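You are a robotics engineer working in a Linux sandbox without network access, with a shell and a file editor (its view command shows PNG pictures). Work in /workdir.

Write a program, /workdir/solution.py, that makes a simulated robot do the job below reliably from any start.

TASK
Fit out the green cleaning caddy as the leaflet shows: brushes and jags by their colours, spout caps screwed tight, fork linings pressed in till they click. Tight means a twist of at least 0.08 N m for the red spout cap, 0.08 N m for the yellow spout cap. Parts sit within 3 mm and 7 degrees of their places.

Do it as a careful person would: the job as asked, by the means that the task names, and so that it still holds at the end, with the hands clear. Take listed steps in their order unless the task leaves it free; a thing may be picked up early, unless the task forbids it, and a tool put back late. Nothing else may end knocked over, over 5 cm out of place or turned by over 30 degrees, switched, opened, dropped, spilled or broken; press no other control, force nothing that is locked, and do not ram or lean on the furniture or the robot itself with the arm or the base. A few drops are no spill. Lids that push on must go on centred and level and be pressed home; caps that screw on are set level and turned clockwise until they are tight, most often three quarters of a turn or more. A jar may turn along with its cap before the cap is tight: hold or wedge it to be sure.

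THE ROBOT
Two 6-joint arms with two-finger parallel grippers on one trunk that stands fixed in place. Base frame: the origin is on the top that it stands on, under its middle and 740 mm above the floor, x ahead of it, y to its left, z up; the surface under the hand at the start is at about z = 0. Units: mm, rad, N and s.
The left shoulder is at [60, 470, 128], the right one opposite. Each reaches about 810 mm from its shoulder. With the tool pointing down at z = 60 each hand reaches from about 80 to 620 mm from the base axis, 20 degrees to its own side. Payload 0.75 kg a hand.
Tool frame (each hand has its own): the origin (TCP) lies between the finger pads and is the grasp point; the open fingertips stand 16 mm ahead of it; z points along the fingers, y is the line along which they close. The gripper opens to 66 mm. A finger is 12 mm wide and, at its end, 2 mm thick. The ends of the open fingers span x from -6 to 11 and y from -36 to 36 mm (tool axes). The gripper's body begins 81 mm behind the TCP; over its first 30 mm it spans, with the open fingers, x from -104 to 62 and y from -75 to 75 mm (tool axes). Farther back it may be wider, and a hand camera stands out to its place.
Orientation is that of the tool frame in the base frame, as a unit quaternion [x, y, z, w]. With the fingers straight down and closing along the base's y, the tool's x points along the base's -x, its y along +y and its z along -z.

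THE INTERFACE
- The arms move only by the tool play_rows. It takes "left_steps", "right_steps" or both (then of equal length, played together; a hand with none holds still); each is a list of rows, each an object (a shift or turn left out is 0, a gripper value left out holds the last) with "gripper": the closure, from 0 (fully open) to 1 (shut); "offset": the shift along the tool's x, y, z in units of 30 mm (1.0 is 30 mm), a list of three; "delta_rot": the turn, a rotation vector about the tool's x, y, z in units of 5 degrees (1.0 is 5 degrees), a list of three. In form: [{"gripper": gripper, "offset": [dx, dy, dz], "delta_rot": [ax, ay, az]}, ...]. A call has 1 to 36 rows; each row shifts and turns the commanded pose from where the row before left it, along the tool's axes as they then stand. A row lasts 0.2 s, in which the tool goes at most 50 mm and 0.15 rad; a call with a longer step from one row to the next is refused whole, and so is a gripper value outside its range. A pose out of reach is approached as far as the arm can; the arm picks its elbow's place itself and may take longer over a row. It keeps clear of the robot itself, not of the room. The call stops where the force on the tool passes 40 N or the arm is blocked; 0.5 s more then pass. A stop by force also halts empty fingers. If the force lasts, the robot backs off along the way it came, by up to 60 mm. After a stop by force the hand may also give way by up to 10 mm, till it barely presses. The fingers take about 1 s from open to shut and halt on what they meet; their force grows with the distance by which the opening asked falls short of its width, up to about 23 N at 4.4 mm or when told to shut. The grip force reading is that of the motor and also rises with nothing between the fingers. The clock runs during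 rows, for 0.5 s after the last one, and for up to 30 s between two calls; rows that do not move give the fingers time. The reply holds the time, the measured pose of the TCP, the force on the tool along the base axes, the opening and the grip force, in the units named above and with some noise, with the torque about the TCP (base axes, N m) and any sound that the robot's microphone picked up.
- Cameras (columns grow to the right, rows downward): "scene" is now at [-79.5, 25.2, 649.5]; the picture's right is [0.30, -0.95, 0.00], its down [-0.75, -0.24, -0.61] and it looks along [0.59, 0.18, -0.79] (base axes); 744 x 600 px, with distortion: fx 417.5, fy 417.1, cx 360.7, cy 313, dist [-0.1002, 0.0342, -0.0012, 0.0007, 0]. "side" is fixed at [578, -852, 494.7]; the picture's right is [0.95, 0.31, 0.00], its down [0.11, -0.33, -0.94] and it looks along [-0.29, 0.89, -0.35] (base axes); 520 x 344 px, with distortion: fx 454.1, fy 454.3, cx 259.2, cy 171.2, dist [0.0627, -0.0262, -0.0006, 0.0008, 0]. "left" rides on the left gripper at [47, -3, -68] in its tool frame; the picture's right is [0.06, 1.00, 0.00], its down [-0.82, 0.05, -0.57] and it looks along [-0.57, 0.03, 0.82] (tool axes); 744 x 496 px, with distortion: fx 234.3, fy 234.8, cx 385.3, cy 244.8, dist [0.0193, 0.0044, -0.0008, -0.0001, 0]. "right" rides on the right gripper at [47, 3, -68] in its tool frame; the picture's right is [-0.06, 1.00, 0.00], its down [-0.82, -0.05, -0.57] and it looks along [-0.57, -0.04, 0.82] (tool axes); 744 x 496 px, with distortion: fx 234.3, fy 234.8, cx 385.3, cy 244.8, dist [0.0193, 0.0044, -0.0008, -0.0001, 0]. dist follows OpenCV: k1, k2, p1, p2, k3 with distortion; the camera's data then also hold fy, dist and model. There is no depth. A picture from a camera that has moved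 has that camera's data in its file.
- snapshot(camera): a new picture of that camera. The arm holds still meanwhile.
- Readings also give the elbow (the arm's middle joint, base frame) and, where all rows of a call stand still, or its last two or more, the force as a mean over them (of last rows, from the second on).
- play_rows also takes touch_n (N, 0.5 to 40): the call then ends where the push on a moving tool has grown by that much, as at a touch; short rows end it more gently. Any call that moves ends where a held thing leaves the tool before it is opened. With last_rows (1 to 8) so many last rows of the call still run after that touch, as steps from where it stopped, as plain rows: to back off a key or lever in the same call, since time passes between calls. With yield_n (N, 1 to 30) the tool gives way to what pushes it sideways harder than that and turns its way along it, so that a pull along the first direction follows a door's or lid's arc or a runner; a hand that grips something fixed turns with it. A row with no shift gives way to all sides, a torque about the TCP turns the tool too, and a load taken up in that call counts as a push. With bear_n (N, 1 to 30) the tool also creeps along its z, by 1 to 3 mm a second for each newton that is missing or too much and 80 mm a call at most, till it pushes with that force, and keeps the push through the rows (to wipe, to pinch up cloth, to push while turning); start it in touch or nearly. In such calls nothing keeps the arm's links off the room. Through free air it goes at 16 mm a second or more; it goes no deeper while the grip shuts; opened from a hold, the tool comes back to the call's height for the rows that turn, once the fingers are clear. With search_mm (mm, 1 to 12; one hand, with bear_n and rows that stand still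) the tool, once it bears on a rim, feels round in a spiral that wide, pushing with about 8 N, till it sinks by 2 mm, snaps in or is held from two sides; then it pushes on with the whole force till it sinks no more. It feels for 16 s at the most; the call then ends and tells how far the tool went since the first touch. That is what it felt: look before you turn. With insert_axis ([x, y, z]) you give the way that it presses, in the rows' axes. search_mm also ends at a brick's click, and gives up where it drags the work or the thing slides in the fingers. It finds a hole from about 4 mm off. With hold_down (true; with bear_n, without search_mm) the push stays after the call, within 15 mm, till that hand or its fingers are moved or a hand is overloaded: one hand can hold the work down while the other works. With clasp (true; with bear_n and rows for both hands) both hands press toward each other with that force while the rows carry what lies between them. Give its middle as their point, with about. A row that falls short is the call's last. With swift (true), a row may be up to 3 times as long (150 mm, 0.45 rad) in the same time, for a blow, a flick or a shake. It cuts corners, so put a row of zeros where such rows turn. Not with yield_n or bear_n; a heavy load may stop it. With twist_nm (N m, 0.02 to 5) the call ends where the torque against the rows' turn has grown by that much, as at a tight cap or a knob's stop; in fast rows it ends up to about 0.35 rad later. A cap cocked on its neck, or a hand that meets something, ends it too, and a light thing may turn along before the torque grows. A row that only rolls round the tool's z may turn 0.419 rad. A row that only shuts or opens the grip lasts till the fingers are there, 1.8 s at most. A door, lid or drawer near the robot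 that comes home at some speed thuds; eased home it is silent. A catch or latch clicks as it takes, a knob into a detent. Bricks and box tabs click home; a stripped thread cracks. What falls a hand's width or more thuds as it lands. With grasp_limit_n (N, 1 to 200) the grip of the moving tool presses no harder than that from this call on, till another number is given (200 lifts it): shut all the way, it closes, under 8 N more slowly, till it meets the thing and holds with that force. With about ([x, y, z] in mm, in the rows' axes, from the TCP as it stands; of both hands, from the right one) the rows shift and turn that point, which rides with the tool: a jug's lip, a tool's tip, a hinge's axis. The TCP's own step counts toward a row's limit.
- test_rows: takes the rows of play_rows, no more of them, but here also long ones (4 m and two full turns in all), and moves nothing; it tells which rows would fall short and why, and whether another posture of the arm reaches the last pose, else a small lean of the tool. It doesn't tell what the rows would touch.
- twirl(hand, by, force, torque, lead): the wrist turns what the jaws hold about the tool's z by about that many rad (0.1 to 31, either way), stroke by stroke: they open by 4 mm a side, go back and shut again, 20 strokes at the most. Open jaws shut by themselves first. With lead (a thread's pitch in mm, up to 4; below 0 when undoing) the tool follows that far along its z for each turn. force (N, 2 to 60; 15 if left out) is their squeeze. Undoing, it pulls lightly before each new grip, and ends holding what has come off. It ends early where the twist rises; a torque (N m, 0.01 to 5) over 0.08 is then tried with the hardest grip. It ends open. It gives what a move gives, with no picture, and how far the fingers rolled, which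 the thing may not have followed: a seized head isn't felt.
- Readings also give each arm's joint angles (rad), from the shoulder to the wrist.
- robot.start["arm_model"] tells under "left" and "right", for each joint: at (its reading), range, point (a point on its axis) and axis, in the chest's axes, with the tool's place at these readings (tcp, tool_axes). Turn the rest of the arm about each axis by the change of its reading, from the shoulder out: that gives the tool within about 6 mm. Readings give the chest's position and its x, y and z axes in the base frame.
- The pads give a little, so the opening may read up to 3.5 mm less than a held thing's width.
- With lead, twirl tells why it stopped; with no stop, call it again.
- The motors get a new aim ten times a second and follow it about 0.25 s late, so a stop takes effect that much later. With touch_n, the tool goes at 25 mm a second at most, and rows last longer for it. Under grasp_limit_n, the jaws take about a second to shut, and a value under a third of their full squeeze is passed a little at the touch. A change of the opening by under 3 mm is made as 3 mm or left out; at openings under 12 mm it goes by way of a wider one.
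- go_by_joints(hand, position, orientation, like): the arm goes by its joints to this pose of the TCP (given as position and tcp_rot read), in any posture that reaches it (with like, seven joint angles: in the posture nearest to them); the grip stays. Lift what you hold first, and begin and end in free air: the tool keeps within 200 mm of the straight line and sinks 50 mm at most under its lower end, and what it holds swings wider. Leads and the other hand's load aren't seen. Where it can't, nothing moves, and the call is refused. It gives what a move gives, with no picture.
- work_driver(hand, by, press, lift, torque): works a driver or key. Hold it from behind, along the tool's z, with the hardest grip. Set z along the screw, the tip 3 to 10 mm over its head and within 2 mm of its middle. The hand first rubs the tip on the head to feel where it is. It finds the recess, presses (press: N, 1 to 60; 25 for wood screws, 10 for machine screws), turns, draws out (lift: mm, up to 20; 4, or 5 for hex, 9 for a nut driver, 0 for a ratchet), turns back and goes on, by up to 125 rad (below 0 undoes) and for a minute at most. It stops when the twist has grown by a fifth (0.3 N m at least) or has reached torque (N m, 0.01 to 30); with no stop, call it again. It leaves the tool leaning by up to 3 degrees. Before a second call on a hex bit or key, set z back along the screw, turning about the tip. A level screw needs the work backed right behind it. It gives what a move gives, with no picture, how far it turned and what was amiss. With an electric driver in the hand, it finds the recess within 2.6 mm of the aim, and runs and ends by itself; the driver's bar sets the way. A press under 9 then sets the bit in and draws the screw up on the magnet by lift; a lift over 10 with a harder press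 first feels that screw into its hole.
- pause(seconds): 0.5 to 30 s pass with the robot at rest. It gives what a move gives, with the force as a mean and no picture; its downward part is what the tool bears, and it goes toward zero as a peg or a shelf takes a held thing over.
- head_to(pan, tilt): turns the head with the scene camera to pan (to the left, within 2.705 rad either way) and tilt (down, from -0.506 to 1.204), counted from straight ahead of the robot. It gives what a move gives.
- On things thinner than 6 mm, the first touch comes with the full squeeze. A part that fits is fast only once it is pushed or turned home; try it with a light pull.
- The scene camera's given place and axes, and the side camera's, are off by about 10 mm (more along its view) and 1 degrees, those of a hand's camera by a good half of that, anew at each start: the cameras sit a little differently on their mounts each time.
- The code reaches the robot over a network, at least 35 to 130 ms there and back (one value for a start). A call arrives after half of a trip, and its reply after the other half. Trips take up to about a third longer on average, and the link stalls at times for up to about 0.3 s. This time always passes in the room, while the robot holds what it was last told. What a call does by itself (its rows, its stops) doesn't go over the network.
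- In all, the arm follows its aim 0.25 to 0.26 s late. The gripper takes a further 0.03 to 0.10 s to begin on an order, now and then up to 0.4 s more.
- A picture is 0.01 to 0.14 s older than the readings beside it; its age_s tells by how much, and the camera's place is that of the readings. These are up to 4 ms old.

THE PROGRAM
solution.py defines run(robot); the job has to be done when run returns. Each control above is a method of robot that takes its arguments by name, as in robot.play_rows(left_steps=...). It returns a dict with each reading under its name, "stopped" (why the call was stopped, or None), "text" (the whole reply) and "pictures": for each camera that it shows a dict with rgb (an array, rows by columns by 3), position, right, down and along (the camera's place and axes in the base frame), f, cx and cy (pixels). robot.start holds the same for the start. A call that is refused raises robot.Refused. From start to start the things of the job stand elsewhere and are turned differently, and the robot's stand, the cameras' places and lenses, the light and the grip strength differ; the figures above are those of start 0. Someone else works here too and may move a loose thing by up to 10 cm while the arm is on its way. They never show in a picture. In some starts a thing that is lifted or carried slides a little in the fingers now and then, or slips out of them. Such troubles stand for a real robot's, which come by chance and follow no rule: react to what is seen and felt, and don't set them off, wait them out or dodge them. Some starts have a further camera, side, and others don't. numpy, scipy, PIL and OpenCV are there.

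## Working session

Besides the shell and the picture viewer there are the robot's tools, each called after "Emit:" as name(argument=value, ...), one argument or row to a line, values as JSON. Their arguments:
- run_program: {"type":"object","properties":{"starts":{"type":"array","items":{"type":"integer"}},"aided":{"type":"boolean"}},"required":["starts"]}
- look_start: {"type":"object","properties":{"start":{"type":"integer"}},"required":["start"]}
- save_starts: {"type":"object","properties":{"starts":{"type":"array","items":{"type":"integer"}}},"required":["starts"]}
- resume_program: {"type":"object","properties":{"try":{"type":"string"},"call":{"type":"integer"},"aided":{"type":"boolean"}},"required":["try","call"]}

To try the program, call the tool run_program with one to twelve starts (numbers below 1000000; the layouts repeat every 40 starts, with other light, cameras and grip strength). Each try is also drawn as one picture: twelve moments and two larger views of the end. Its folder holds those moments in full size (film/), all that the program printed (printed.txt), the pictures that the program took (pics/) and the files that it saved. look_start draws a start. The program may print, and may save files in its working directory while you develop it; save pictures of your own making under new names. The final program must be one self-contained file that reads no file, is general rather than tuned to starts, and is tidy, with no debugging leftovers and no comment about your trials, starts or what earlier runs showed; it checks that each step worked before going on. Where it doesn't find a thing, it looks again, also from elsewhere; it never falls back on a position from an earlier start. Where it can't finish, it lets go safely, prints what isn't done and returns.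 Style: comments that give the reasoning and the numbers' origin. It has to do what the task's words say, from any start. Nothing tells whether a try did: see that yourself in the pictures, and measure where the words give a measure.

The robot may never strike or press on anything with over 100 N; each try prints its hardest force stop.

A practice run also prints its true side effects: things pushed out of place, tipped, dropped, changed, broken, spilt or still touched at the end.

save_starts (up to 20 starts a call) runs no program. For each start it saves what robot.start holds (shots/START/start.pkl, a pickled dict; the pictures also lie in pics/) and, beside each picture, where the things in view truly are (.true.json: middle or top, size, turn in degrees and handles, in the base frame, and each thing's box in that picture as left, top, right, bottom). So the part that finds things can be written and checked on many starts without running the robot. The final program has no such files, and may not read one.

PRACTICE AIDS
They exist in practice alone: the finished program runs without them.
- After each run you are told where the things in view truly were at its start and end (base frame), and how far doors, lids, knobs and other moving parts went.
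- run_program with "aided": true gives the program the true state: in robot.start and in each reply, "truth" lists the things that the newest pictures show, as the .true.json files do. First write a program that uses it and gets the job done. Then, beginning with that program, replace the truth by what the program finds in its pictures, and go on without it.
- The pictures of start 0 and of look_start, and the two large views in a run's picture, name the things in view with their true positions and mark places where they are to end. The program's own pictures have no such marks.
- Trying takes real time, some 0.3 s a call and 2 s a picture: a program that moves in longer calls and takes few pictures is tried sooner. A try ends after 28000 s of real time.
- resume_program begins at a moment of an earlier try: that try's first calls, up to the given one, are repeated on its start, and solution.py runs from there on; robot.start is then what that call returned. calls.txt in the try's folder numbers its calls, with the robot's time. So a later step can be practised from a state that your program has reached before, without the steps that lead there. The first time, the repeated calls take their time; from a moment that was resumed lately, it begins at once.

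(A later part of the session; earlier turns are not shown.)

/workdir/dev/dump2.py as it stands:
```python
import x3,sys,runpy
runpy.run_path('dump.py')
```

```bash
cd /workdir/dev; (for s in 44 53 60 71 72; do timeout 500 python3 dump2.py 016_start$s 2>&1 | tail -1; done) & cat ../src/60_world.py ../src/45_models.py ../src/40_hand.py; wait
```

```text
# ======================================================================================
# What is known of the bench, and finding parts in pictures
# ======================================================================================

class Part:
    def __init__(self, kind):
        self.kind = kind
        self.pose = None  # None while it is lost or in a hand
        self.views = []  # the latest pictures that show it at this pose
        self.lean = LEVEL
        self.place = None  # where it has been fitted
        self.last_seen = np.array([300.0, 0.0, MAT])
        self.shunned = []  # tool poses from which it has been tried in vain

    @property
    def middle(self):
        return apply(self.pose, self.kind.solid.centre)


FOUND, SURE = 0.58, 0.7  # true matches score from 0.65 to 0.95, false ones mostly under 0.5
LEVEL, LOOSE, FREE = 0.012, 0.04, 0.25  # how far a part may lean (rad): on a level, in a socket, over an edge
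Match = collections.namedtuple("Match", "score pose lean views")
NO_MATCH = Match(0.0, None, LEVEL, [])


def best_of(matches):
    return max(matches, key=lambda match: match.score, default=NO_MATCH)


class World:
    def __init__(self, survey, places):
        self.survey, self.places = survey, places
        self.parts = [Part(place.kind) for place in places]
        self.surveyed = False

    @property
    def caddy(self):
        return self.survey.caddy

    def lost(self):
        held = [arm.held for arm in self.survey.arms.values()]
        return [part for part in self.parts if part.pose is None and part not in held]

    def ground(self):
        return [(solid, self.caddy) for solid in (TABLE, MAT_SHAPE)]

    def things(self, without=()):
        """What stands on the ground."""
        parts = [(part.kind.solid, part.pose) for part in self.parts if part.pose is not None and part not in without]
        return [(solid, self.caddy) for solid in [CADDY] + HOLDERS] + parts

    def room(self):
        return [(solid, self.caddy) for solid in LEAFLETS + [OTHER_KIT, WALLS]] + [(solid, np.eye(4)) for solid in ROBOT_PARTS]

    def obstacles(self, without=()):
        return self.ground() + self.things(without) + self.room()

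    def hazards(self, without=()):
        """The obstacles and, until the parts have been found, all the space that they might fill."""
        return self.obstacles(without) + ([] if self.surveyed else [(UNSEEN, self.caddy)])

    def level(self, xy):
        """The height of the ground, a fixture or a fitted part; minus infinity off the table."""
        levels = np.full(len(xy), -np.inf)
        for solid, pose in self.ground() + self.things([part for part in self.parts if not part.place]):
            if np.linalg.norm(xy - apply(pose, solid.centre)[:2], axis=1).min() < solid.radius:
                levels = np.max([levels] + [piece.top(xy, pose) for piece in solid.pieces], axis=0)
        return levels

    def sunk(self, part):
        """How far the part has to rise to be clear of the holder, pocket or edge that it sits in."""
        points = apply(part.pose, part.kind.solid.skin[0][::4])
        return np.clip((self.level(points[:, :2]) - points[:, 2]).max(), 0, 45)

    def prepare(self, view):
        """Takes the light's colour from the bare mat and table, and readies the view for colours."""
        grid = np.mgrid[-300:420:14, -420:420:14].reshape(2, -1).T
        on_mat = MAT_SHAPE.distance(np.c_[grid, np.full(len(grid), MAT)]) < 0.1
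        points = apply(self.caddy, np.c_[grid, np.where(on_mat, MAT, 0) + 0.5])
        shown = view.shows(points, self.obstacles(), 0)
        colours = view.sample(view.project(points[shown])[None])[0] if shown.any() else view.rgb.reshape(-1, 3)
        if shown.any():
            colours = colours / np.where(on_mat[shown, None], 1, (0.97, 0.81, 0.62))  # the table's wood against the mat
        brightness = colours.mean(1, keepdims=True) + 1
        view.balance(np.median(colours / brightness, axis=0) * np.median(brightness))
        return view

    # ---- rating and fitting a pose

    def best_views(self, part, centre, views, count=3):
        """The views that show most of a place, from close by and from different sides."""
        probes = centre + np.vstack([np.zeros(3), np.eye(3), -np.eye(3)[:2]]) * 0.5 * part.kind.solid.radius
        others, chosen = self.obstacles([part]), []
        worth = np.array([view.shows(probes, others, 0).mean() ** 2 / np.linalg.norm(view.eye - centre) for view in views])
        while len(chosen) < count and worth.max(initial=0) > 1 / 1200:
            chosen.append(views[worth.argmax()])
            worth *= [min(1, angle_between(view.eye - centre, chosen[-1].eye - centre) / (35 * DEG)) for view in views]
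        return chosen

    def rate(self, part, views, pose, lean, reaches=(6, 4, 3), limit=150):
        """Fits a pose of the part to some views, and rates it from 0 to 1 by edges and colours."""
        kind, solid = part.kind, part.kind.solid
        others = in_the_way(views, apply(pose, solid.centre), solid.radius + 10, self.obstacles([part]))
        spread = (6, 6, 6 if lean == FREE else 1.5, lean, lean, 0.2)
        fit = fit_freely(views, solid, pose, spread, others, solid.centre, reaches=reaches, limit=limit)
        patches = [Patches(view, solid, fit.pose, others, 2, slip) for view, slip in zip(views, fit.slips)]
        colour = sum(p.support * p.share for p in patches) / max(sum(p.share for p in patches), 0.3)
        keyed = np.concatenate([p.suits[p.colours == COLOURS.index(kind.key)] for p in patches])
        doubt = max(0, 0.4 - keyed.mean()) if len(keyed) else 0.1  # brushes, for one, differ by their collars alone
        doubt += max(0, 0.4 - max(p.share for p in patches))
        return Match((fit.support + colour) / 2 - 0.6 * doubt - 0.1 * lean, fit.pose, lean, views)

    def plausible(self, part, match):
        """The match, marked down if it has the part floating or sunk into something."""
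        points = apply(match.pose, part.kind.solid.skin[0][::3])
        gaps = np.min([solid.distance(apply(inv(pose), points)) for solid, pose in self.obstacles([part])], axis=0)
        loose = np.array([solid.distance(apply(inv(pose), points)) for solid, pose in self.things([part]) + self.room()]).min(0)
        upside_down = match.pose[2, 2] < -0.7  # rare, and from afar a block looks the same both ways
        return match._replace(score=match.score - 0.02 * max(0, abs(gaps.min()) - 5) - 2 * np.mean(loose < -1.5) - 0.03 * upside_down)

    def resting_poses(self, kind, xy):
        """The ways that a part may lie at a place: on the level there, or tipped over an edge nearby."""
        rim = ring(0.8 * kind.solid.radius, 0, sides=12)
        levels = np.maximum(0, self.level(np.r_[[xy], xy + rim[:, :2]]))
        downhill = (levels.mean() - levels[1:]) @ rim
        for orientation in (orientation for rest in kind.rests for orientation in kind.yawed(rest)):
            yield kind.laid(orientation, xy, levels[0]), LEVEL
            if 3 < np.ptp(levels) < 20 and np.linalg.norm(downhill) > 1:
                tipped = turn(np.cross(EZ, unit(downhill)) * min(0.33, np.ptp(levels) / kind.solid.radius)) @ orientation
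                yield kind.laid(tipped, xy, levels.min()), FREE

    def guesses(self, part, views, xy, span):
        """For each way that the part may lie, where round xy it best matches the pictures."""
        solid, level = part.kind.solid, max(0, self.level(np.array([xy]))[0])
        others = in_the_way(views, (*xy, level), 2 * solid.radius, self.things([part]) + self.room())
        mm_per_px = np.linalg.norm(views[0].eye - (*xy, level)) / views[0].f
        blur = max(1.5, 0.05 * solid.radius / mm_per_px)  # half a step of yaw moves an edge about that far
        steps = np.arange(-span, span + 1e-6, blur * mm_per_px)
        offsets = np.array([(x, y, 0) for x in steps for y in steps])
        for pose, lean in self.resting_poses(part.kind, xy):
            middle, scores, shares = apply(pose, solid.centre), 0, 0
            for view in views:
                outline, patches = Outline(view, solid, pose, others, 50), Patches(view, solid, pose, others, 5)
                if patches.share > 0.15 and len(outline.uv) >= 6:
                    moves = (view.project(middle + offsets) - view.project(middle))[:, None]
                    scores += patches.share * (view.on_edges(outline.uv + moves, outline.across, blur).mean(1) +
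                                               view.in_colour(patches.uv + moves, patches.colours) @ patches.weights) / 2
                    shares += patches.share
            if shares:
                yield scores.max() / max(shares, 0.4), shift(*offsets[scores.argmax()]) @ pose, lean, blur

    def locate(self, part, views, xy, span):
        """The best match for the part round xy, however it lies."""
        guesses = sorted(self.guesses(part, views[:2], xy, span), key=lambda guess: -guess[0])[:5]
        if not guesses or guesses[0][0] < 0.35:
            return NO_MATCH
        reaches = np.geomspace(max(6, 2.5 * guesses[0][3]), 3, 4).round().astype(int)
        matches = [self.rate(part, views, pose, lean, reaches, 80) for _, pose, lean, _ in guesses]
        best = best_of(matches)
        starts = [best.pose]
        if 0.45 < best.score < SURE:
            middle = shift(*apply(best.pose, part.kind.solid.centre))
            starts += [middle @ turn(sign * 0.25 * axis) @ inv(middle) @ best.pose for axis in (EX, EY) for sign in (1, -1)]
        matches += [self.rate(part, views, pose, FREE, reaches + 1, 80) for pose in starts]
        return best_of(self.plausible(part, match) for match in matches)

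    # ---- finding parts

    def proposals(self, part, view):
        """Places where the picture shows about as much of the part's key colour as it should, with weights."""
        kind, expected = part.kind, part.kind.key_area
        _, _, stats, centres = cv2.connectedComponentsWithStats(cv2.medianBlur(view.mask(kind.key), 3) & view.valid)
        rays = view.rays(centres[1:])
        falls = np.minimum(rays[:, 2], -0.01)
        areas = stats[1:, cv2.CC_STAT_AREA] * ((view.eye[2] - 25) / falls / view.f) ** 2 * (rays @ view.camera[:3, 2]) ** 3
        fitting = (falls < -0.3) & (areas > 0.12 * expected) & (areas < 4 * expected)
        for height in kind.key_heights if fitting.any() else ():
            levels = np.arange(110, -1, -2)
            points = view.eye + rays[fitting, None] * ((levels + height - view.eye[2]) / falls[fitting, None])[..., None]
            landed = levels <= self.level(points[..., :2].reshape(-1, 2)).reshape(-1, len(levels)) + 1
            points = points[np.arange(len(points)), landed.argmax(1)]
            distances = np.linalg.norm(points - view.eye, axis=1)
            good = landed.any(1) & (distances < 520) & view.shows(points, self.obstacles([part]), 0)
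            weights = 200 / np.maximum(distances, 200) / (1 + np.log(areas[fitting] / expected) ** 2)
            # With a known thing behind it, the colour most likely belongs to that.
            behind = view.on_level(centres[1:][fitting], MAT + 2)
            weights[~in_sight(view.eye, behind, self.things([part]) + self.room(), 2)] *= 0.05
            yield from zip(points[good, :2], weights[good])

    def search(self, part, views):
        """The best match for a part in the holders' free sockets or where its colour shows."""
        kind, best = part.kind, NO_MATCH
        for foot in kind.sockets:
            pose = self.caddy @ shift(*foot)
            chosen = self.best_views(part, apply(pose, kind.solid.centre) + 0.5 * kind.sunk * EZ, views)
            if chosen and not any(other.pose is not None and apart(other.pose, pose)[0] < 15 for other in self.parts):
                best = best_of([best, self.rate(part, chosen, pose, LOOSE, (8, 6, 4, 3))])
        if best.score > FOUND:
            return best
        span = 6 + 0.6 * kind.solid.radius
        found = [(*xy, weight) for view in views for xy, weight in self.proposals(part, view)]
        found = np.array(found).reshape(-1, 3)
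        for _ in range(5):
            if best.score > SURE or not len(found):
                break
            close = np.linalg.norm(found[:, None, :2] - found[:, :2], axis=2) < span
            group = close[(close @ found[:, 2]).argmax()]
            xy, weight, found = np.average(found[group, :2], 0, found[group, 2]), found[group, 2].sum(), found[~group]
            chosen = self.best_views(part, np.r_[xy, max(0, self.level(xy[None])[0]) + 0.5 * kind.solid.radius], views)
            match = self.locate(part, chosen, xy, span) if chosen else NO_MATCH
            note("    try", kind.name, xy, "w%.1f n%d %.2f" % (weight, len(chosen), match.score), show(part, match))  # DEV
            best = best_of([best, match])
        return best

    def detect(self, views, parts):
        """Looks for those of these parts that are lost: the plainest first, since they hide and mimic others."""
        for part in 2 * sorted(parts, key=lambda part: (not part.kind.sockets, -part.kind.key_area)):
            if part.pose is None:
                match = self.search(part, views)
                note("  detect", part.kind.name, "%.2f" % match.score, show(part, match))  # DEV
                if match.score > FOUND:
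                    _, part.pose, part.lean, part.views = match

    # ---- keeping track of parts

    def confirm(self, part, view):
        """Sharpens the part's pose by a new picture, or marks it lost if it isn't there."""
        match = self.rate(part, [view], part.pose, part.lean, (10, 6, 4, 3))
        if match.score < SURE:
            match = best_of([match, self.locate(part, [view], part.middle[:2], 6 + 0.6 * part.kind.solid.radius)])
        note("  confirm", part.kind.name, "%.2f" % match.score, show(part, match))  # DEV
        if match.score < FOUND - 0.08:
            part.last_seen, part.pose, part.views = part.middle, None, []
            return False
        earlier = part.views[:2] if np.linalg.norm(apply(match.pose, part.kind.solid.centre) - part.middle) < 10 else []
        if earlier:
            together = best_of(self.rate(part, [view] + earlier, match.pose, lean, (6, 4, 3), 200) for lean in {match.lean, FREE})
            note("  together", len(together.views), "%.2f" % together.score, show(part, together))  # DEV
            match = together if together.score > min(SURE, match.score - 0.1) else match
        _, part.pose, part.lean, part.views = match
        return True

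    def review(self, view, without=()):
        """Looks afresh for any loose part close by whose colours are gone from its place."""
        for part in self.parts:
            if part.pose is not None and not part.place and part not in without and np.linalg.norm(part.middle - view.eye) < 280:
                patches = Patches(view, part.kind.solid, part.pose, self.obstacles([part]), 2)
                keyed = patches.suits[patches.colours == COLOURS.index(part.kind.key)]
                if patches.share > 0.7 and len(keyed) > 3 and keyed.mean() < 0.3 and not self.confirm(part, view):
                    self.detect([view], [part])

    def refit_grip(self, view):
        """Finds how the held part sits in the fingers: as it was taken or, if that fits worse, slid or swung."""
        arm = view.arm
        solid, tool, pad = arm.held.kind.solid, arm.tool, shift(*arm.pinch.pad)

        def attempt(start, spread):
            fit = Fit([view], solid, lambda x: tool @ pad @ step(x) @ step(start) @ inv(pad) @ arm.taken, spread,
                      self.things(), reaches=(12, 8, 5, 3) if spread[0] > 1 else (6, 4, 3), limit=200, noise=1.0)
            return Match((fit.support + Patches(view, solid, fit.pose, self.things()).support) / 2, fit.pose, FREE, [view])

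        # The pads fix the part's y and its turns about x and z.
        match = attempt(np.zeros(6), (0.8, 0.3, 0.8, 0.012, 0.025, 0.015))
        down = -tool[2, :3] * (1, 0, 1)
        starts = [np.zeros(6)] if match.score > 0.75 else [np.r_[slide * down, 0, swung, 0] for slide in (0, 6, 12) for swung in (0, -0.25, 0.25)]
        slid = best_of(attempt(start, (3, 0.5, 5, 0.03, 0.15, 0.04)) for start in starts)
        note("  grip %.2f %.2f" % (match.score, slid.score), *(grip_text(arm, inv(tool) @ m.pose) for m in (match, slid)))  # DEV
        arm.grip = inv(tool) @ match.pose
        if slid.score > max(match.score + 0.08, 0.55):
            arm.grip = arm.taken = inv(tool) @ slid.pose
        view.blockers.append((solid, inv(arm.mount) @ arm.grip))

    def refit_seated(self, part, view):
        """Sharpens the pose of a fitted part, which has no more than its play to move in."""
        others = in_the_way([view], part.middle, part.kind.solid.radius, self.obstacles([part]))
        fit = fit_freely([view], part.kind.solid, part.pose, (0.7, 0.7, 0.5, 0.008, 0.008, 0.015), others, reaches=(5, 4, 3), noise=1.0)
        note("  host %.2f %d" % (fit.support, fit.count), fit.x[:3], np.degrees(fit.x[3:6]))  # DEV
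        if fit.support > 0.5:
            part.pose = fit.pose
# ======================================================================================
# The shapes of the job, fitted to close pictures from the hand cameras. A part's origin is
# the middle of its foot and its z points up when it is in its place.
# ======================================================================================

MAT = 12.0  # the mat's top over the table
DECK = 42.0  # the caddy's deck over the table
END_TOP, PIN_TOP = 62.1, 62.5  # the tops of the caddy's two end blocks and of the guide's pin


def caddy_shape():
    """The caddy in its own frame: origin on the table under its middle, y along it, label at -x."""
    pieces = [box((-72, 72), (-150, 150), (MAT, DECK), "green"), lathe([(2.7, DECK), (2.7, PIN_TOP)], "pale", (42, 45), 12)]
    marks = [rectangle((-32, 75), (57.2, 106.2), DECK), rectangle((-30, -102), (35.2, 35.2), DECK),
             rectangle((38, -40), (45.2, 45.2), DECK), ring(25.6, DECK, (-36, -28), 48), ring(4.4, DECK, (42, 105), 16)]
    for side in (1, -1):
        pieces.append(box((-74.6, 74.6), (145.2 * side, 178.6 * side), (MAT, END_TOP), "green", bevel=2.5))
        pieces.append(box((71.7 * side, 74.9 * side), (-150, 150), (MAT, 48.9), "green"))
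        marks.append(rectangle((0, 162 * side), (70.8, 16.8), END_TOP))
    return Solid(pieces, [Mark(points, EZ) for points in marks], rounded=True)


def block_shape():
    bands = (("blue", -52.5, -17.5), ("yellow", -17.5, 17.5), ("red", 17.5, 52.5))
    marks = [Mark(ring(2.75, 40, (x, y), 12), EZ) for x in (-15, 15) for y in (-35, 0, 35)]
    for y in (-17.5, 17.5):
        marks += [Mark([(-28, y, z), (28, y, z)], EZ * (z - 20)) for z in (0, 40)]
        marks += [Mark([(x, y, 0), (x, y, 40)], EX * x) for x in (-28, 28)]
    return Solid([box((-28, 28), ys, (0, 40), colour) for colour, *ys in bands], marks)


def tin_shape():
    return Solid([lathe([(25, 0), (25, 22)], "pale", sides=36), lathe([(25.1, 22), (25.1, 30)], "blue", sides=36)],
                 [Mark(ring(19.5, 30, sides=36), EZ, "pale")] +
                 [Mark(ring(25.1, 22, sides=36)[[k - 1, k]], rot_z((k - 0.5) * np.pi / 18)[:3, 0]) for k in range(36)])


def guide_shape():
    return Solid([lathe([(8.85, 0), (9.45, 4), (9.85, 11.9), (4.55, 30)], "brass")],
                 [Mark(ring(3.1, 30, sides=16), EZ, "black"), Mark(ring(3.1, 0, sides=16), -EZ, "black")])


def bottle_shape(colour, half, shoulder, top, label_half, bands):
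    """A square bottle with the same bands (colour, from, to) on all four sides."""
    marks = [Mark(ring(7.8, top), EZ)]
    for quarter in range(4):
        R = rot_z(quarter * np.pi / 2)
        for band, low, high in bands:
            corners = [(half, -label_half, low), (half, label_half, low), (half, label_half, high), (half, -label_half, high)]
            marks.append(Mark(apply(R, corners), R[:3, 0], band))
    return Solid([box((-half, half), (-half, half), (0, shoulder), colour, bevel=3.2),
                  lathe([(9.7, shoulder - 1), (9.7, top)], colour)], marks, rounded=True)


def cap_shape(colour):
    return Solid([lathe([(13.45, 0), (13.45, 17.4)], colour), lathe([(7, 17.4), (3.9, 23)], colour, sides=16),
                  lathe([(3.9, 23), (1.95, 40)], colour, sides=12)], [Mark(ring(11, 0), -EZ)])


def rod_shape(colour, neck, neck_top, head, head_top, tip, metal):
    """A jag or a brush: a stem, a coloured collar, a neck and a head."""
    return Solid([lathe([(2.3, 0), (2.3, 14)], "brass", sides=12), lathe([(4.5, 14), (4.5, 25.7)], colour, sides=16),
                  lathe([(neck, 25.7), (neck, neck_top)], "brass", sides=8),
                  lathe([(head, neck_top), (head, head_top), (0.5, tip)], metal, sides=16)], spacing=1.5)


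def handle_shape():
    return Solid([lathe([(3.9, 0), (3.9, 21.2)], "brass", sides=12), lathe([(7.9, 21.2), (8.9, 29.6), (8.4, 41)], "walnut"),
                  lathe([(8.4, 41), (12, 62), (12, 97), (8, 110)], "walnut")])


def fork_shape():
    def plate(*corners):
        return prism([(side * x, z) for x, z in corners for side in (1, -1)], (-8, 8), "black")
    horns = [box((25.9 * side, 42 * side), (-8, 8), (107.7, 140), "black") for side in (1, -1)]
    return Solid([plate((35, 0), (35, 45.5), (26.9, 70)), plate((26.9, 70), (42, 100), (42, 107.7))] + horns)


def lining_shape():
    pieces = []
    for side in (1, -1):
        half = [(0, 8.6), (25.1 * side, 8.6), (25.1 * side, 43.2), (19.1 * side, 43.2), (0, 19.1)]
        pieces += [prism(half, (-12.5, 12.5), "orange"), box((-25.1, 25.1), (9 * side, 12.5 * side), (0, 8.6), "orange")]
    return Solid(pieces)


def leaflet_shape(ys):
    return Solid([prism([(198, 0), (204, 0), (367, 266), (361, 266)], ys)])


CADDY = caddy_shape()
# What stands fast round the caddy, in the caddy's frame: what things may rest on, and the rest.
TABLE = Solid([box((-420, 440), (-1300, 432), (-60, 0))])
MAT_SHAPE = Solid([box((-113.4, 194), (-429, 428), (0, MAT))])
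RACK_SOCKETS = [(145, y, 18.5) for y in range(-140, 141, 56)]  # where the foot of a part in a holder stands
FORK_SOCKETS, HANDLE_SOCKET = [(135, 235, 15), (135, 305, 15)], (100, -395, 16)
HOLDERS = [Solid([box((134, 156), (-160, 160), (0, 31.5))]), Solid([box((87, 114), (-408.5, -382), (0, 38))]),
           Solid([box((x - 44.5, x + 44.5), (y - 16, y + 16), (0, 38)) for x, y, _ in FORK_SOCKETS])]
LEAFLETS = [leaflet_shape((-215, 215)), leaflet_shape((-1100, -620))]
OTHER_KIT = Solid([box((-120, 200), (-1200, -442), (0, MAT)), box((-110, 190), (-1200, -477), (MAT, 110))])
WALLS = Solid([box((-700, 600), (453, 600), (-50, 900)), box((495, 600), (-1300, 600), (-50, 900))])
UNSEEN = Solid([box((-330, 440), (-470, 432), (0, 100)), box((85, 185), (217, 323), (0, 160)), box((81, 120), (-414, -376), (0, 130))])
# The robot's own head post and the feet of its arms, in the base frame, with the berth that it gives them.
ROBOT_PARTS = [Solid([lathe([(55, 0), (55, 100)], sides=12),
                      Piece(np.vstack([ring(28, 100, sides=12), ring(28, 700, (-90, 0), 12)]))])]
ROBOT_PARTS += [Solid([lathe([(108, 0), (108, 22)], at=shoulder[:2], sides=12), lathe([(88, 22), (78, 180)], at=shoulder[:2], sides=12)])
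                for shoulder in SHOULDER.values()]
# ======================================================================================
# The gripper's shape, measured in the hand cameras' pictures (tool frame)
# ======================================================================================

FULL_OPENING = 66.0


class Setback(Exception):
    """A step did not come off; the job looks again and has another go at it."""


def finger_lines(width):
    """Stretches of the fingers' outline as their own camera sees it, y counted out from the pad."""
    stretches = [((14.56, 15.5, -15), (8.38, 1.8, 16), -0.45, 0.93), ((8.04, 0, 16.08), (-1.56, 0, 16.19), 0.15, 0.85),
                 ((-1.56, 0, 16.19), (-21.69, 5.56, -40), 0.05, 1.1), ((-8.89, 19.85, -30), (-0.15, 9.75, -5), -0.2, 0.2),
                 ((3.11, 1.87, -5), (10.19, 6.34, -43.7), 0.65, 0.93)]
    marks = []
    for side in (1, -1):
        for a, b, *ends in stretches:
            points = np.add(a, np.outer(ends[::side], np.subtract(b, a))) + (0, width / 2, 0)
            marks.append(Mark(points * (1, side, 1), (0.57, 0, -0.82)))
    return Solid([box((0, 1), (0, 1), (-300, -299))], marks, spacing=1.0)


@functools.lru_cache(maxsize=None)
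def fingers(width):
    """Both fingers, a little generous, for what they hide in a picture."""
    blade = [(9, 0, 17), (-2, 0, 17), (9, 2.5, 17), (-2, 2.5, 17), (22, 25, -45), (26, 5, -45), (-24, 5, -45), (-22, 25, -45)]
    root = list(itertools.product((-26, 30), (5, 32), (-40, -66)))
    return Solid([Piece(np.add(corners, (0, width / 2, 0)) * (1, side, 1))
                  for corners in (blade, root) for side in (1, -1)], spacing=50)


@functools.lru_cache(maxsize=None)
def gripper(width):
    """The whole hand up to the wrist. Its body is given 3 mm more than it has, its fingers none."""
    blade = [(8.5, 0, 16), (-2, 0, 16), (8.5, 2.3, 16), (-2, 2.3, 16), (23, 27, -45), (29, 6, -45), (-24, 6, -45), (-21, 27, -45)]
    root = list(itertools.product((-24, 29), (6, 28), (-45, -70)))
    jaws = [Piece(np.add(corners, (0, width / 2, 0)) * (1, side, 1)) for corners in (blade, root) for side in (1, -1)]
    rail, motor = box((-24, 28), (-78, 78), (-67, -103)), box((-60, 25), (-23, 23), (-82, -165))
    cameras = [box((25, 66), (-10, 10), (-66, -95)), box((-115, -57), (-28, 28), (-89, -141))]
    return Solid(jaws + [rail, motor, box((-40, 40), (-40, 40), (-150, -240))] + cameras)
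016_start44 42
016_start53 42
016_start60 118
016_start71 56
016_start72 52
```

```bash
cd /workdir; cat dev/lg.sh; W=150 dev/lg.sh '=====|pick|shut|carry|feel|TRIAL|grip|SETBACK|host' 016_start40 | sed -n '/red jag/,$p' | head -120
```

```text
#!/bin/sh
# usage: lg.sh 'pattern' run...
p="$1"; shift
for r in "$@"; do echo "## $r"; grep -E "^ *[0-9]+ +[0-9.]+ .*($p)" /workdir/runs/$r/log.txt | sed -E 's/^ *([0-9]+) +[0-9.]+ +([0-9]+ )? */\1 /' | cut -c1-${W:-130}; done
148 ===== red jag
148 pick left 3.4 (454.6,41.7,76.9 t14.9 a-41 y-40.6) (0, 0, 45) 19.0 False
152 pick left 2.3 (455.7,42.5,77.3 t14.9 a-50 y-50.4) (0, 0, 45) 19.0 False
160 shut 4.4 of 5.0 [-0.8 -0.5 -0.0 | -0.2 0.4 0.1]
162 carry True (266.7,293.7,47.9 t0.8 a-82 y-75.6) (266.6,293.7,106.3 t13.8 a-75 y-75.6)
165 grip 0.76 0.75 [0.4 0.1 0.0 | 0.0 0.4 -0.0] [1.5 -0.1 -1.8 | -0.1 -0.8 -0.1]
165 host 0.99 104 [-0.05 -0.61  0.29] [-0.46  0.15 -0.01]
169 feel r0.0 level 14.8 [-0.21 -0.09 14.52] [0.1 0.5 1.6]
170 feel r0.0 level 12.9 [ 0.42 -0.26 13.76] [0.6 0.  3.7]
171 feel r1.0 level 12.7 [-0.21  0.72 13.35] [ 3.  -0.4  0.6]
172 feel r1.5 level 10.0 [ 0.53 -0.54  9.26] [-1.3  0.6 -0.3]
173 feel r0.0 level 6.5 [ 0.81 -0.5   6.86] [ 1.8 -0.1  0.7]
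174 feel r0.0 level 3.9 [ 1.09 -0.62  4.22] [0.7 0.3 2.4]
175 feel r0.0 level 2.6 [ 0.33 -0.19  2.48] [ 2.3 -0.9  0.3]
176 feel r0.0 level -0.4 [ 1.45 -1.4   0.55] [-1.7  1.   6.6]
177 feel r1.0 level 1.6 [ 0.18 -0.22  0.72] [ 1.6 -0.6 -0.8]
178 feel r1.5 level -1.9 [ 1.98 -2.9   0.6 ] [-4.5  2.   4.4]
179 grip 0.79 0.84 [1.2 -0.0 -0.1 | 0.1 3.6 -0.1] [2.3 -0.1 -2.6 | 0.2 3.3 -0.1]
179 host 0.99 92 [-0.35 -0.15  0.15] [-0.36  0.07 -0.03]
179 TRIAL red_jag OK 15 e -1.9 0.5 0.8 [0.0 -2.4 1.4 | -0.2 -0.3 -0.0] [-0.1 0.9 1.0 | 3.2 0.7 -0.0] F [-4.  2.  4.]
182 grip 0.76 0.81 [1.1 -0.1 -0.1 | -0.1 3.6 0.1] [2.2 -0.0 -2.5 | 0.1 3.3 -0.2]
182 host 0.99 110 [-0.18  0.21  0.02] [-0.15  0.04 -0.19]
185 feel r0.0 level 14.9 [-0.05 -0.22 15.49] [ 0.2 -0.5  1.9]
186 feel r0.0 level 13.2 [ 0.69 -0.98 15.05] [-0.3 -0.8  6. ]
187 feel r1.0 level 14.8 [-0.71  0.36 15.11] [ 3.8 -1.9  1.6]
188 feel r1.5 level 12.9 [ 2.11 -2.84 14.97] [-3.5 -1.4  1.7]
189 feel r2.0 level 11.1 [ 2.18 -2.01 14.69] [ 1.8 -0.5  6.6]
190 feel r2.5 level 13.1 [ 1.6  -1.95 14.7 ] [-0.8 -0.2  0.9]
191 feel r3.0 level 10.6 [ 1.84 -0.39 14.46] [2.4 2.  7.9]
192 feel r3.5 level 12.6 [ 3.12 -1.05 14.62] [-0.5 -0.6  0.5]
193 feel r4.0 level 9.8 [ 1.86  0.75 14.45] [2.4 1.7 7. ]
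194 feel r4.5 level 11.8 [ 4.3  -1.19 14.11] [ 0.1 -0.6  2.5]
195 feel r5.0 level 10.6 [-2.39  2.22 14.04] [2.3 1.8 4.4]
196 feel r5.5 level 10.9 [ 4.21  0.31 12.27] [ 0.1 -0.3 -0.2]
197 feel r0.0 level 7.6 [ 5.49 -1.97 11.43] [ 0.  -0.2  9.1]
198 feel r1.0 level 9.6 [ 2.86  1.08 11.43] [ 3.4 -1.7  3.1]
199 feel r1.5 level 8.8 [ 3.71 -0.3  10.81] [-1.7  0.3  3.4]
200 feel r2.0 level 8.4 [ 2.6   1.57 10.81] [ 3.1 -0.4  4.1]
201 feel r2.5 level 8.4 [ 5.41  0.16 10.14] [-2.3  0.3  0.3]
202 feel r3.0 level 5.5 [5.23 1.01 9.13] [1.7 0.5 6.6]
203 feel r3.5 level 7.5 [6.25 2.39 8.23] [-3.   0.2 -0.5]
204 feel r4.0 level 4.0 [1.77 1.74 3.92] [1.6 1.1 2.6]
205 feel r0.0 level 2.9 [1.06 2.33 2.95] [ 3.2 -1.1  1.9]
206 feel r1.0 level 1.2 [ 3.09  3.37 -0.03] [-0.7  0.9 -0.9]
207 feel r0.0 level -2.3 [ 2.72  4.49 -2.34] [1.2 0.  3.1]
208 feel r0.0 level -3.0 [ 2.83  4.35 -2.47] [ 1.7 -0.2  3.6]
209 feel r1.0 level -3.4 [ 1.97  4.81 -2.47] [ 3.  -1.9  2.5]
210 feel r1.5 level -4.6 [ 3.01  3.63 -2.67] [-1.2  0.7  3.7]
211 grip 0.49 0.80 [0.8 -0.0 0.6 | 0.1 -0.1 -0.0] [1.3 -0.0 -1.6 | -0.1 30.7 -0.1]
211 host 0.99 82 [ 0.79 -0.46  0.33] [-0.02  0.3  -0.05]
211 TRIAL red_jag OK 30 e 2.0 0.4 -0.4 [5.0 4.0 -3.1 | -0.3 -0.3 0.0] [-1.1 25.0 2.7 | 25.8 6.8 -0.3] F [-1.  1.  4.]
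214 grip 0.85 0.87 [0.0 0.1 -0.1 | -0.0 0.4 0.1] [-0.8 0.2 1.2 | -0.0 2.2 -0.0]
214 host 0.99 108 [ 0.06  0.01 -0.19] [-0.03 -0.08 -0.03]
218 feel r0.0 level 13.8 [ 0.36 -0.97 15.32] [ 1.2 -0.4  1.7]
219 feel r0.0 level 12.0 [ 1.52 -0.22 13.9 ] [0.5 0.5 2.4]
220 feel r0.0 level 10.7 [ 1.23 -0.12 13.95] [ 2.9 -1.   2.6]
221 feel r1.0 level 9.6 [ 0.37  1.38 13.71] [ 2.6 -0.5  4.2]
222 feel r1.5 level 9.7 [ 0.91  0.8  13.77] [-4.2  0.4  7.1]
223 feel r2.0 level 11.7 [-0.26  0.65 13.72] [4.2 0.5 1.2]
224 feel r2.5 level 9.5 [ 3.85 -4.05 13.72] [-3.8 -0.9  5.2]
225 feel r3.0 level 10.4 [-2.13  1.5  13.45] [3.1 1.  2.1]
226 feel r3.5 level 8.9 [ 0.56 -1.72 13.17] [-2.3 -2.2  4.1]
227 feel r4.0 level 9.0 [-0.61  2.9  13.22] [0.8 3.9 7. ]
228 feel r4.5 level 11.0 [ 2.69 -1.44 12.07] [-2.4 -1.9  2.3]
229 feel r5.0 level 9.6 [-2.47  2.08 11.93] [3.2 1.5 3.3]
230 feel r5.5 level 9.1 [ 3.   -1.43 10.54] [-3.  -2.4  2.7]
231 feel r0.0 level 8.0 [ 3.57 -0.68 10.5 ] [ 2.9 -0.7  2.1]
232 feel r1.0 level 6.5 [ 2.45 -0.22 10.33] [2.9 0.  2.6]
233 feel r1.5 level 5.4 [ 3.34 -2.02  9.66] [-3.  -1.2  2.8]
234 feel r2.0 level 4.4 [1.3  0.49 9.47] [ 3.4 -0.1  3.7]
235 feel r2.5 level 4.2 [ 2.63 -3.    7.57] [-2.9 -2.5  6.2]
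236 feel r3.0 level 6.0 [ 1.76 -0.62  7.1 ] [3.  1.3 2.5]
237 feel r3.5 level 4.8 [ 5.34 -0.67  4.55] [-2.3  0.2 -1.4]
238 feel r0.0 level 1.3 [6.13 0.02 1.87] [-0.1 -0.1  0.5]
239 feel r0.0 level -1.5 [ 6.35 -0.06 -0.63] [0.4 1.5 3.2]
240 feel r0.0 level -2.2 [ 6.14 -0.01 -0.83] [2.2 1.1 2.8]
241 feel r1.0 level -3.1 [ 3.37  1.52 -3.01] [ 2.9  0.9 -0.6]
242 feel r0.0 level -6.6 [ 5.86  1.73 -4.94] [0.1 1.3 4.5]
243 feel r1.0 level -6.2 [ 5.22  1.39 -5.36] [-2.8 -0.5  1.9]
244 feel r1.5 level -7.9 [ 5.44  2.25 -5.36] [ 4.2 -0.2  2.2]
245 grip 0.70 0.91 [-1.2 0.4 -0.4 | -0.4 -0.7 0.7] [-0.8 0.2 0.9 | -0.1 34.7 0.3]
245 host 0.97 159 [ 0.33 -0.6   0.16] [ 0.21 -0.36  0.43]
245 TRIAL red_jag OK 32 e 1.9 -0.5 0.3 [7.4 1.8 -5.0 | -0.1 -0.5 0.0] [2.0 24.8 3.4 | 33.0 8.9 -0.1] F [ 4. -0.  2.]
248 grip 0.89 0.87 [0.0 0.1 0.0 | 0.0 -0.3 -0.3] [0.9 -0.1 -4.5 | -0.0 -2.1 -0.3]
248 host 0.98 179 [0.26 1.12 0.51] [-0.07 -0.24  0.18]
253 feel r0.0 level 13.9 [ 1.34  0.02 15.63] [-1.2  2.5  7.2]
254 feel r1.0 level 15.9 [-0.7   0.49 16.98] [ 2.3  0.2 -1.1]
255 feel r1.5 level 12.4 [ 0.76 -1.9  15.16] [-3.1 -0.8  7.8]
256 feel r2.0 level 14.4 [-1.26  1.06 15.94] [1.2 0.9 0.5]
257 feel r2.5 level 11.6 [ 1.18 -3.51 14.32] [-3.2 -3.1  6.5]
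258 feel r3.0 level 13.6 [-1.48  0.05 14.55] [ 2.6  2.1 -1.2]
259 feel r3.5 level 10.1 [ 0.93 -3.87 13.04] [-3.2 -3.6  7.1]
260 feel r4.0 level 12.1 [-2.3   1.38 13.17] [ 1.2  2.6 -0.7]
261 feel r4.5 level 8.6 [ 0.06 -4.75 11.  ] [-3.1 -4.5  8.8]
262 feel r5.0 level 10.6 [-3.36  1.49 10.8 ] [ 2.6  2.2 -0.2]
263 feel r5.5 level 7.2 [ 4.4  -3.16  8.75] [-2.9 -2.8  4.4]
264 grip 0.42 0.54 [1.5 -0.4 0.5 | 0.1 -0.5 -0.7] [4.3 -0.6 -7.3 | -0.0 30.2 -0.4]
264 host 0.87 89 [ 0.13 -0.5   0.32] [-0.54  0.11  0.63]
264 TRIAL red_jag no 17 e 1.4 1.4 -0.3 [5.8 -1.7 8.4 | -0.1 0.3 -0.0] [6.0 -4.9 5.8 | -0.5 1.0 -0.0] F [-3. -3.  4.]
267 grip 0.34 0.51 [1.4 -0.8 1.0 | -0.1 0.1 0.4] [-0.9 -0.5 -0.7 | -0.2 19.6 0.7]
267 host 0.92 196 [-0.36  0.43 -0.45] [ 0.8  -0.39 -0.85]
270 feel r0.0 level 16.1 [-0.1  -0.23 15.25] [-1.2 -0.8  0.7]
271 feel r0.0 level 13.4 [ 0.14 -0.26 14.1 ] [ 0.4 -0.5  1.5]
272 feel r1.0 level 11.4 [ 0.34 -0.18 11.78] [ 2.1  0.4 -1. ]
273 feel r0.0 level 7.9 [ 0.29 -0.89  9.77] [-1.3  0.3  0.4]
274 feel r0.0 level 5.0 [ 0.38 -1.05  6.27] [-2.   0.4  4.9]
275 feel r1.0 level 5.8 [ 1.21 -1.6   6.39] [-3.9 -0.7  5.4]
276 feel r1.5 level 6.9 [ 0.87 -0.39  7.47] [ 0.7 -0.1  0.7]
277 feel r2.0 level 4.2 [ 1.63 -1.35  5.39] [-2.5 -0.3  1.2]
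278 feel r0.0 level 2.0 [ 3.13 -1.37  3.38] [0.4 1.3 3.2]
279 feel r0.0 level 1.4 [ 2.25 -1.11  2.89] [1.4 0.8 0.9]
280 feel r1.0 level -1.1 [ 2.31 -0.66  0.35] [2.7 1.1 0.6]
281 feel r0.0 level -3.8 [ 2.8  -0.46 -2.99] [-1.7  1.3  2.1]
282 feel r0.0 level -5.4 [ 2.99  0.74 -5.25] [2.  1.7 3.9]
283 feel r0.0 level -5.4 [ 3.57  0.12 -5.26] [-1.9  3.   2.4]
284 feel r1.0 level -6.7 [ 4.76 -0.14 -5.77] [-1.6  2.9  3.2]
285 feel r1.5 level -7.4 [ 3.15 -0.01 -5.87] [3.5 2.  0.1]
286 grip 0.00 0.00 [0.0 0.0 0.0 | -0.0 -0.0 -0.0] [0.0 0.0 0.0 | -0.0 -0.0 -0.0]
286 host 0.00 0 [0. 0. 0.] [0. 0. 0.]
286 TRIAL red_jag OK 20 e 1.5 -1.4 -0.1 [4.6 -1.4 -6.0 | -0.3 -0.8 -0.0] [6.3 -1.4 -4.8 | -0.6 -0.2 -0.0] F [4. 2. 0.]
```

```bash
cd /workdir; W=150 dev/lg.sh '=====|pick|shut|carry|feel|TRIAL|grip|SETBACK' 016_start40 | sed -n '/yellow brush/,$p' | head -90;  W=150 dev/lg.sh '=====|pick|shut|carry|TRIAL|grip|SETBACK' 016_start49 | sed -n '/jag/,$p' | head -50
```

```text
146 ===== yellow jag
146 pick left 2.5 (459.6,214.8,52.5 t0.6 a-65 y-30.6) (0, 0, 21.5) 23.0 False
150 pick left 1.1 (459.3,214.5,53.9 t0.9 a-53 y-36.5) (0, 0, 21.5) 23.0 False
159 shut 8.1 of 9.0 [-0.1 -0.3 0.4 | -0.2 1.1 -0.0]
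161 carry True (265.2,262.6,46.4 t1.2 a-79 y105.0) (264.4,265.3,80.4 t0.1 a64 y105.0)
164 grip 0.84 0.84 [0.6 -0.1 -0.3 | -0.2 0.7 -0.0] [1.9 -0.3 -2.8 | -0.2 -0.2 0.0]
191 grip 0.70 0.88 [0.1 -0.0 0.4 | 0.6 -0.6 0.0] [5.4 -0.2 15.0 | -1.3 -6.2 -0.9]
191 TRIAL yellow_jag OK 28 e 1.8 0.8 -0.2 [3.6 -9.8 -2.0 | 0.2 0.1 0.0] [2.2 -11.7 -17.6 | 7.2 3.1 0.0] F [-3.  1.  6.]
194 grip 0.77 0.78 [-0.2 0.0 -0.1 | 0.2 -1.1 0.1] [0.2 -0.0 -1.3 | 0.2 -1.7 -0.0]
216 grip 0.74 0.84 [0.3 -0.0 0.0 | -0.0 0.4 0.0] [0.3 -0.2 9.6 | -0.1 14.4 -0.5]
216 TRIAL yellow_jag OK 23 e 1.5 1.3 0.5 [1.6 0.8 -15.3 | -0.3 -0.3 -0.0] [3.9 -9.1 -21.5 | -15.4 -4.0 -0.1] F [ 1. -1.  3.]
219 grip 0.66 0.74 [0.5 -0.1 0.1 | -0.7 0.7 0.1] [-0.9 0.4 1.4 | -1.3 -15.1 0.8]
245 grip 0.74 0.85 [-0.7 -0.2 -0.2 | -0.1 0.3 -0.2] [-2.5 -0.2 4.2 | -0.2 8.6 -0.4]
245 TRIAL yellow_jag OK 27 e -2.0 -0.1 -0.9 [2.4 -3.7 -27.3 | -0.3 -0.5 -0.0] [2.9 -7.7 -30.6 | -8.5 -2.5 -0.1] F [-1.  0.  6.]
248 grip 0.74 0.74 [-0.1 0.1 -0.1 | -1.0 1.8 0.1] [-2.2 1.3 8.5 | -3.5 -9.6 0.3]
277 grip 0.77 0.82 [0.0 -0.1 0.0 | -0.0 -0.2 -0.0] [-0.0 0.1 -0.5 | -0.3 4.2 0.1]
277 TRIAL yellow_jag OK 30 e 1.9 0.6 0.5 [2.2 -5.4 -31.8 | -0.2 -0.2 -0.0] [2.0 -3.0 -31.7 | 2.5 -0.6 -0.0] F [-3.  0.  7.]
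280 grip 0.69 0.72 [0.2 0.3 0.0 | -0.6 1.0 0.2] [-1.7 0.6 4.9 | -0.4 2.5 0.7]
307 grip 0.84 0.79 [-0.1 -0.1 -0.0 | -0.0 -0.1 -0.1] [0.8 0.4 -2.7 | 0.8 -5.2 0.6]
307 TRIAL yellow_jag OK 28 e 1.1 1.6 0.5 [3.3 -3.1 -31.8 | -0.4 -0.3 -0.0] [3.0 -1.0 -31.7 | 1.0 -0.5 -0.0] F [-2.  0.  4.]
311 grip 0.71 0.68 [-0.1 0.2 -0.1 | -0.8 2.0 0.1] [-0.3 0.2 -1.2 | -3.9 -10.4 -0.6]
343 SETBACK the yellow jag does not sit in its place
346 pick left 3.0 (267.2,262.1,104.3 t4.3 a-77 y-47.4) (0, 0, 45) 20.4 False
349 pick left 6.1 (269.2,234.1,76.3 t43.1 a102 y-77.0) (0, 0, 45) 20.4 False
352 pick left 5.6 (269.5,233.2,75.0 t44.6 a103 y-76.8) (0, 0, 45) 20.4 False
361 shut 6.2 of 6.4 [-1.2 -2.2 0.8 | 0.8 -1.7 -0.3]
363 carry True (266.0,263.5,46.5 t0.9 a-89 y-119.9) (271.0,271.1,103.5 t45.8 a-120 y-119.9)
366 grip 0.80 0.84 [1.5 0.0 0.7 | 0.1 -0.3 -0.1] [4.0 -0.2 -3.2 | 0.0 -5.3 0.2]
379 grip 0.87 0.87 [1.5 0.1 0.5 | -0.2 0.4 0.3] [1.8 0.0 0.0 | -0.3 -0.6 0.3]
379 TRIAL yellow_jag OK 14 e 1.8 0.8 -0.2 [0.5 0.8 -0.0 | -0.3 -0.7 0.0] [0.9 0.8 0.4 | 0.2 -1.3 0.0] F [ 5. -0.  4.]
382 grip 0.82 0.83 [1.4 0.1 0.6 | -0.2 -0.6 0.3] [2.2 -0.0 -0.6 | -0.3 -2.4 0.4]
398 grip 0.71 0.82 [0.8 0.1 -0.3 | -0.1 1.4 0.0] [2.4 0.1 0.3 | -0.1 1.5 -0.0]
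398 TRIAL yellow_jag no 17 e 1.5 1.3 0.5 [1.0 -1.6 12.0 | -0.7 0.6 -0.0] [0.2 0.8 12.2 | 0.9 -0.5 -0.0] F [-6. -1.  7.]
400 grip 0.78 0.80 [-0.3 0.1 -1.1 | -0.0 2.6 -0.0] [0.4 -0.2 -4.7 | -0.1 2.1 0.1]
417 grip 0.78 0.84 [-0.2 0.0 -0.4 | -0.3 0.8 0.4] [-0.4 -0.1 -4.5 | -0.0 9.7 0.0]
417 TRIAL yellow_jag OK 18 e -2.0 -0.1 -0.9 [-0.7 -0.5 -1.0 | -0.6 -0.4 0.0] [-1.8 -3.3 -0.6 | -2.2 0.4 0.0] F [3. 1. 5.]
420 grip 0.82 0.85 [-0.4 0.0 -1.3 | -0.2 3.2 0.4] [0.2 -0.1 -4.4 | -0.3 3.0 0.4]
445 grip 0.62 0.68 [-0.3 0.2 0.0 | 0.1 -0.9 -0.2] [5.7 -0.6 12.8 | 0.6 -27.9 -1.0]
445 TRIAL yellow_jag OK 26 e 1.9 0.6 0.5 [5.8 -7.9 1.4 | -0.4 0.1 0.0] [1.8 -13.9 0.4 | -3.7 2.5 0.0] F [-4.  0.  5.]
448 grip 0.67 0.86 [-0.4 0.2 -0.0 | -0.2 -0.8 0.3] [-4.2 0.1 0.2 | -0.2 36.6 0.0]
472 grip 0.79 0.80 [0.0 0.1 0.1 | -0.0 0.3 0.2] [0.9 -0.1 -2.3 | -0.1 3.8 -0.0]
472 TRIAL yellow_jag no 25 e 1.1 1.6 0.5 [-0.1 -0.9 15.2 | 1.2 3.7 -0.0] [-1.1 -1.2 16.6 | 1.3 3.7 -0.0] F [-16.   1.  18.]
475 grip 0.74 0.74 [0.0 0.1 0.1 | -0.0 0.5 0.2] [0.0 0.0 -0.2 | -0.1 0.8 0.2]
490 grip 0.70 0.75 [0.1 0.1 0.1 | -0.0 0.8 0.1] [0.0 -0.1 0.5 | -0.1 2.4 0.3]
506 grip 0.72 0.77 [0.1 -0.1 -0.1 | -0.0 0.6 0.3] [-0.0 -0.4 1.9 | -0.1 4.4 0.8]
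521 grip 0.73 0.75 [0.1 -0.3 0.5 | -0.0 0.9 0.7] [0.0 -0.4 1.3 | -0.1 3.5 0.7]
535 SETBACK the yellow jag does not go in
540 grip 0.86 0.84 [-0.0 0.0 0.0 | -0.0 0.1 0.2] [0.0 -0.1 -1.4 | -0.0 5.4 -0.1]
549 pick left 15.4 (122.9,219.6,20.4 t18.9 a178 y179.6) (0, 0, 21.5) 23.0 False
553 pick left 15.3 (122.6,219.6,17.8 t14.9 a176 y179.3) (0, 0, 21.5) 23.0 False
```

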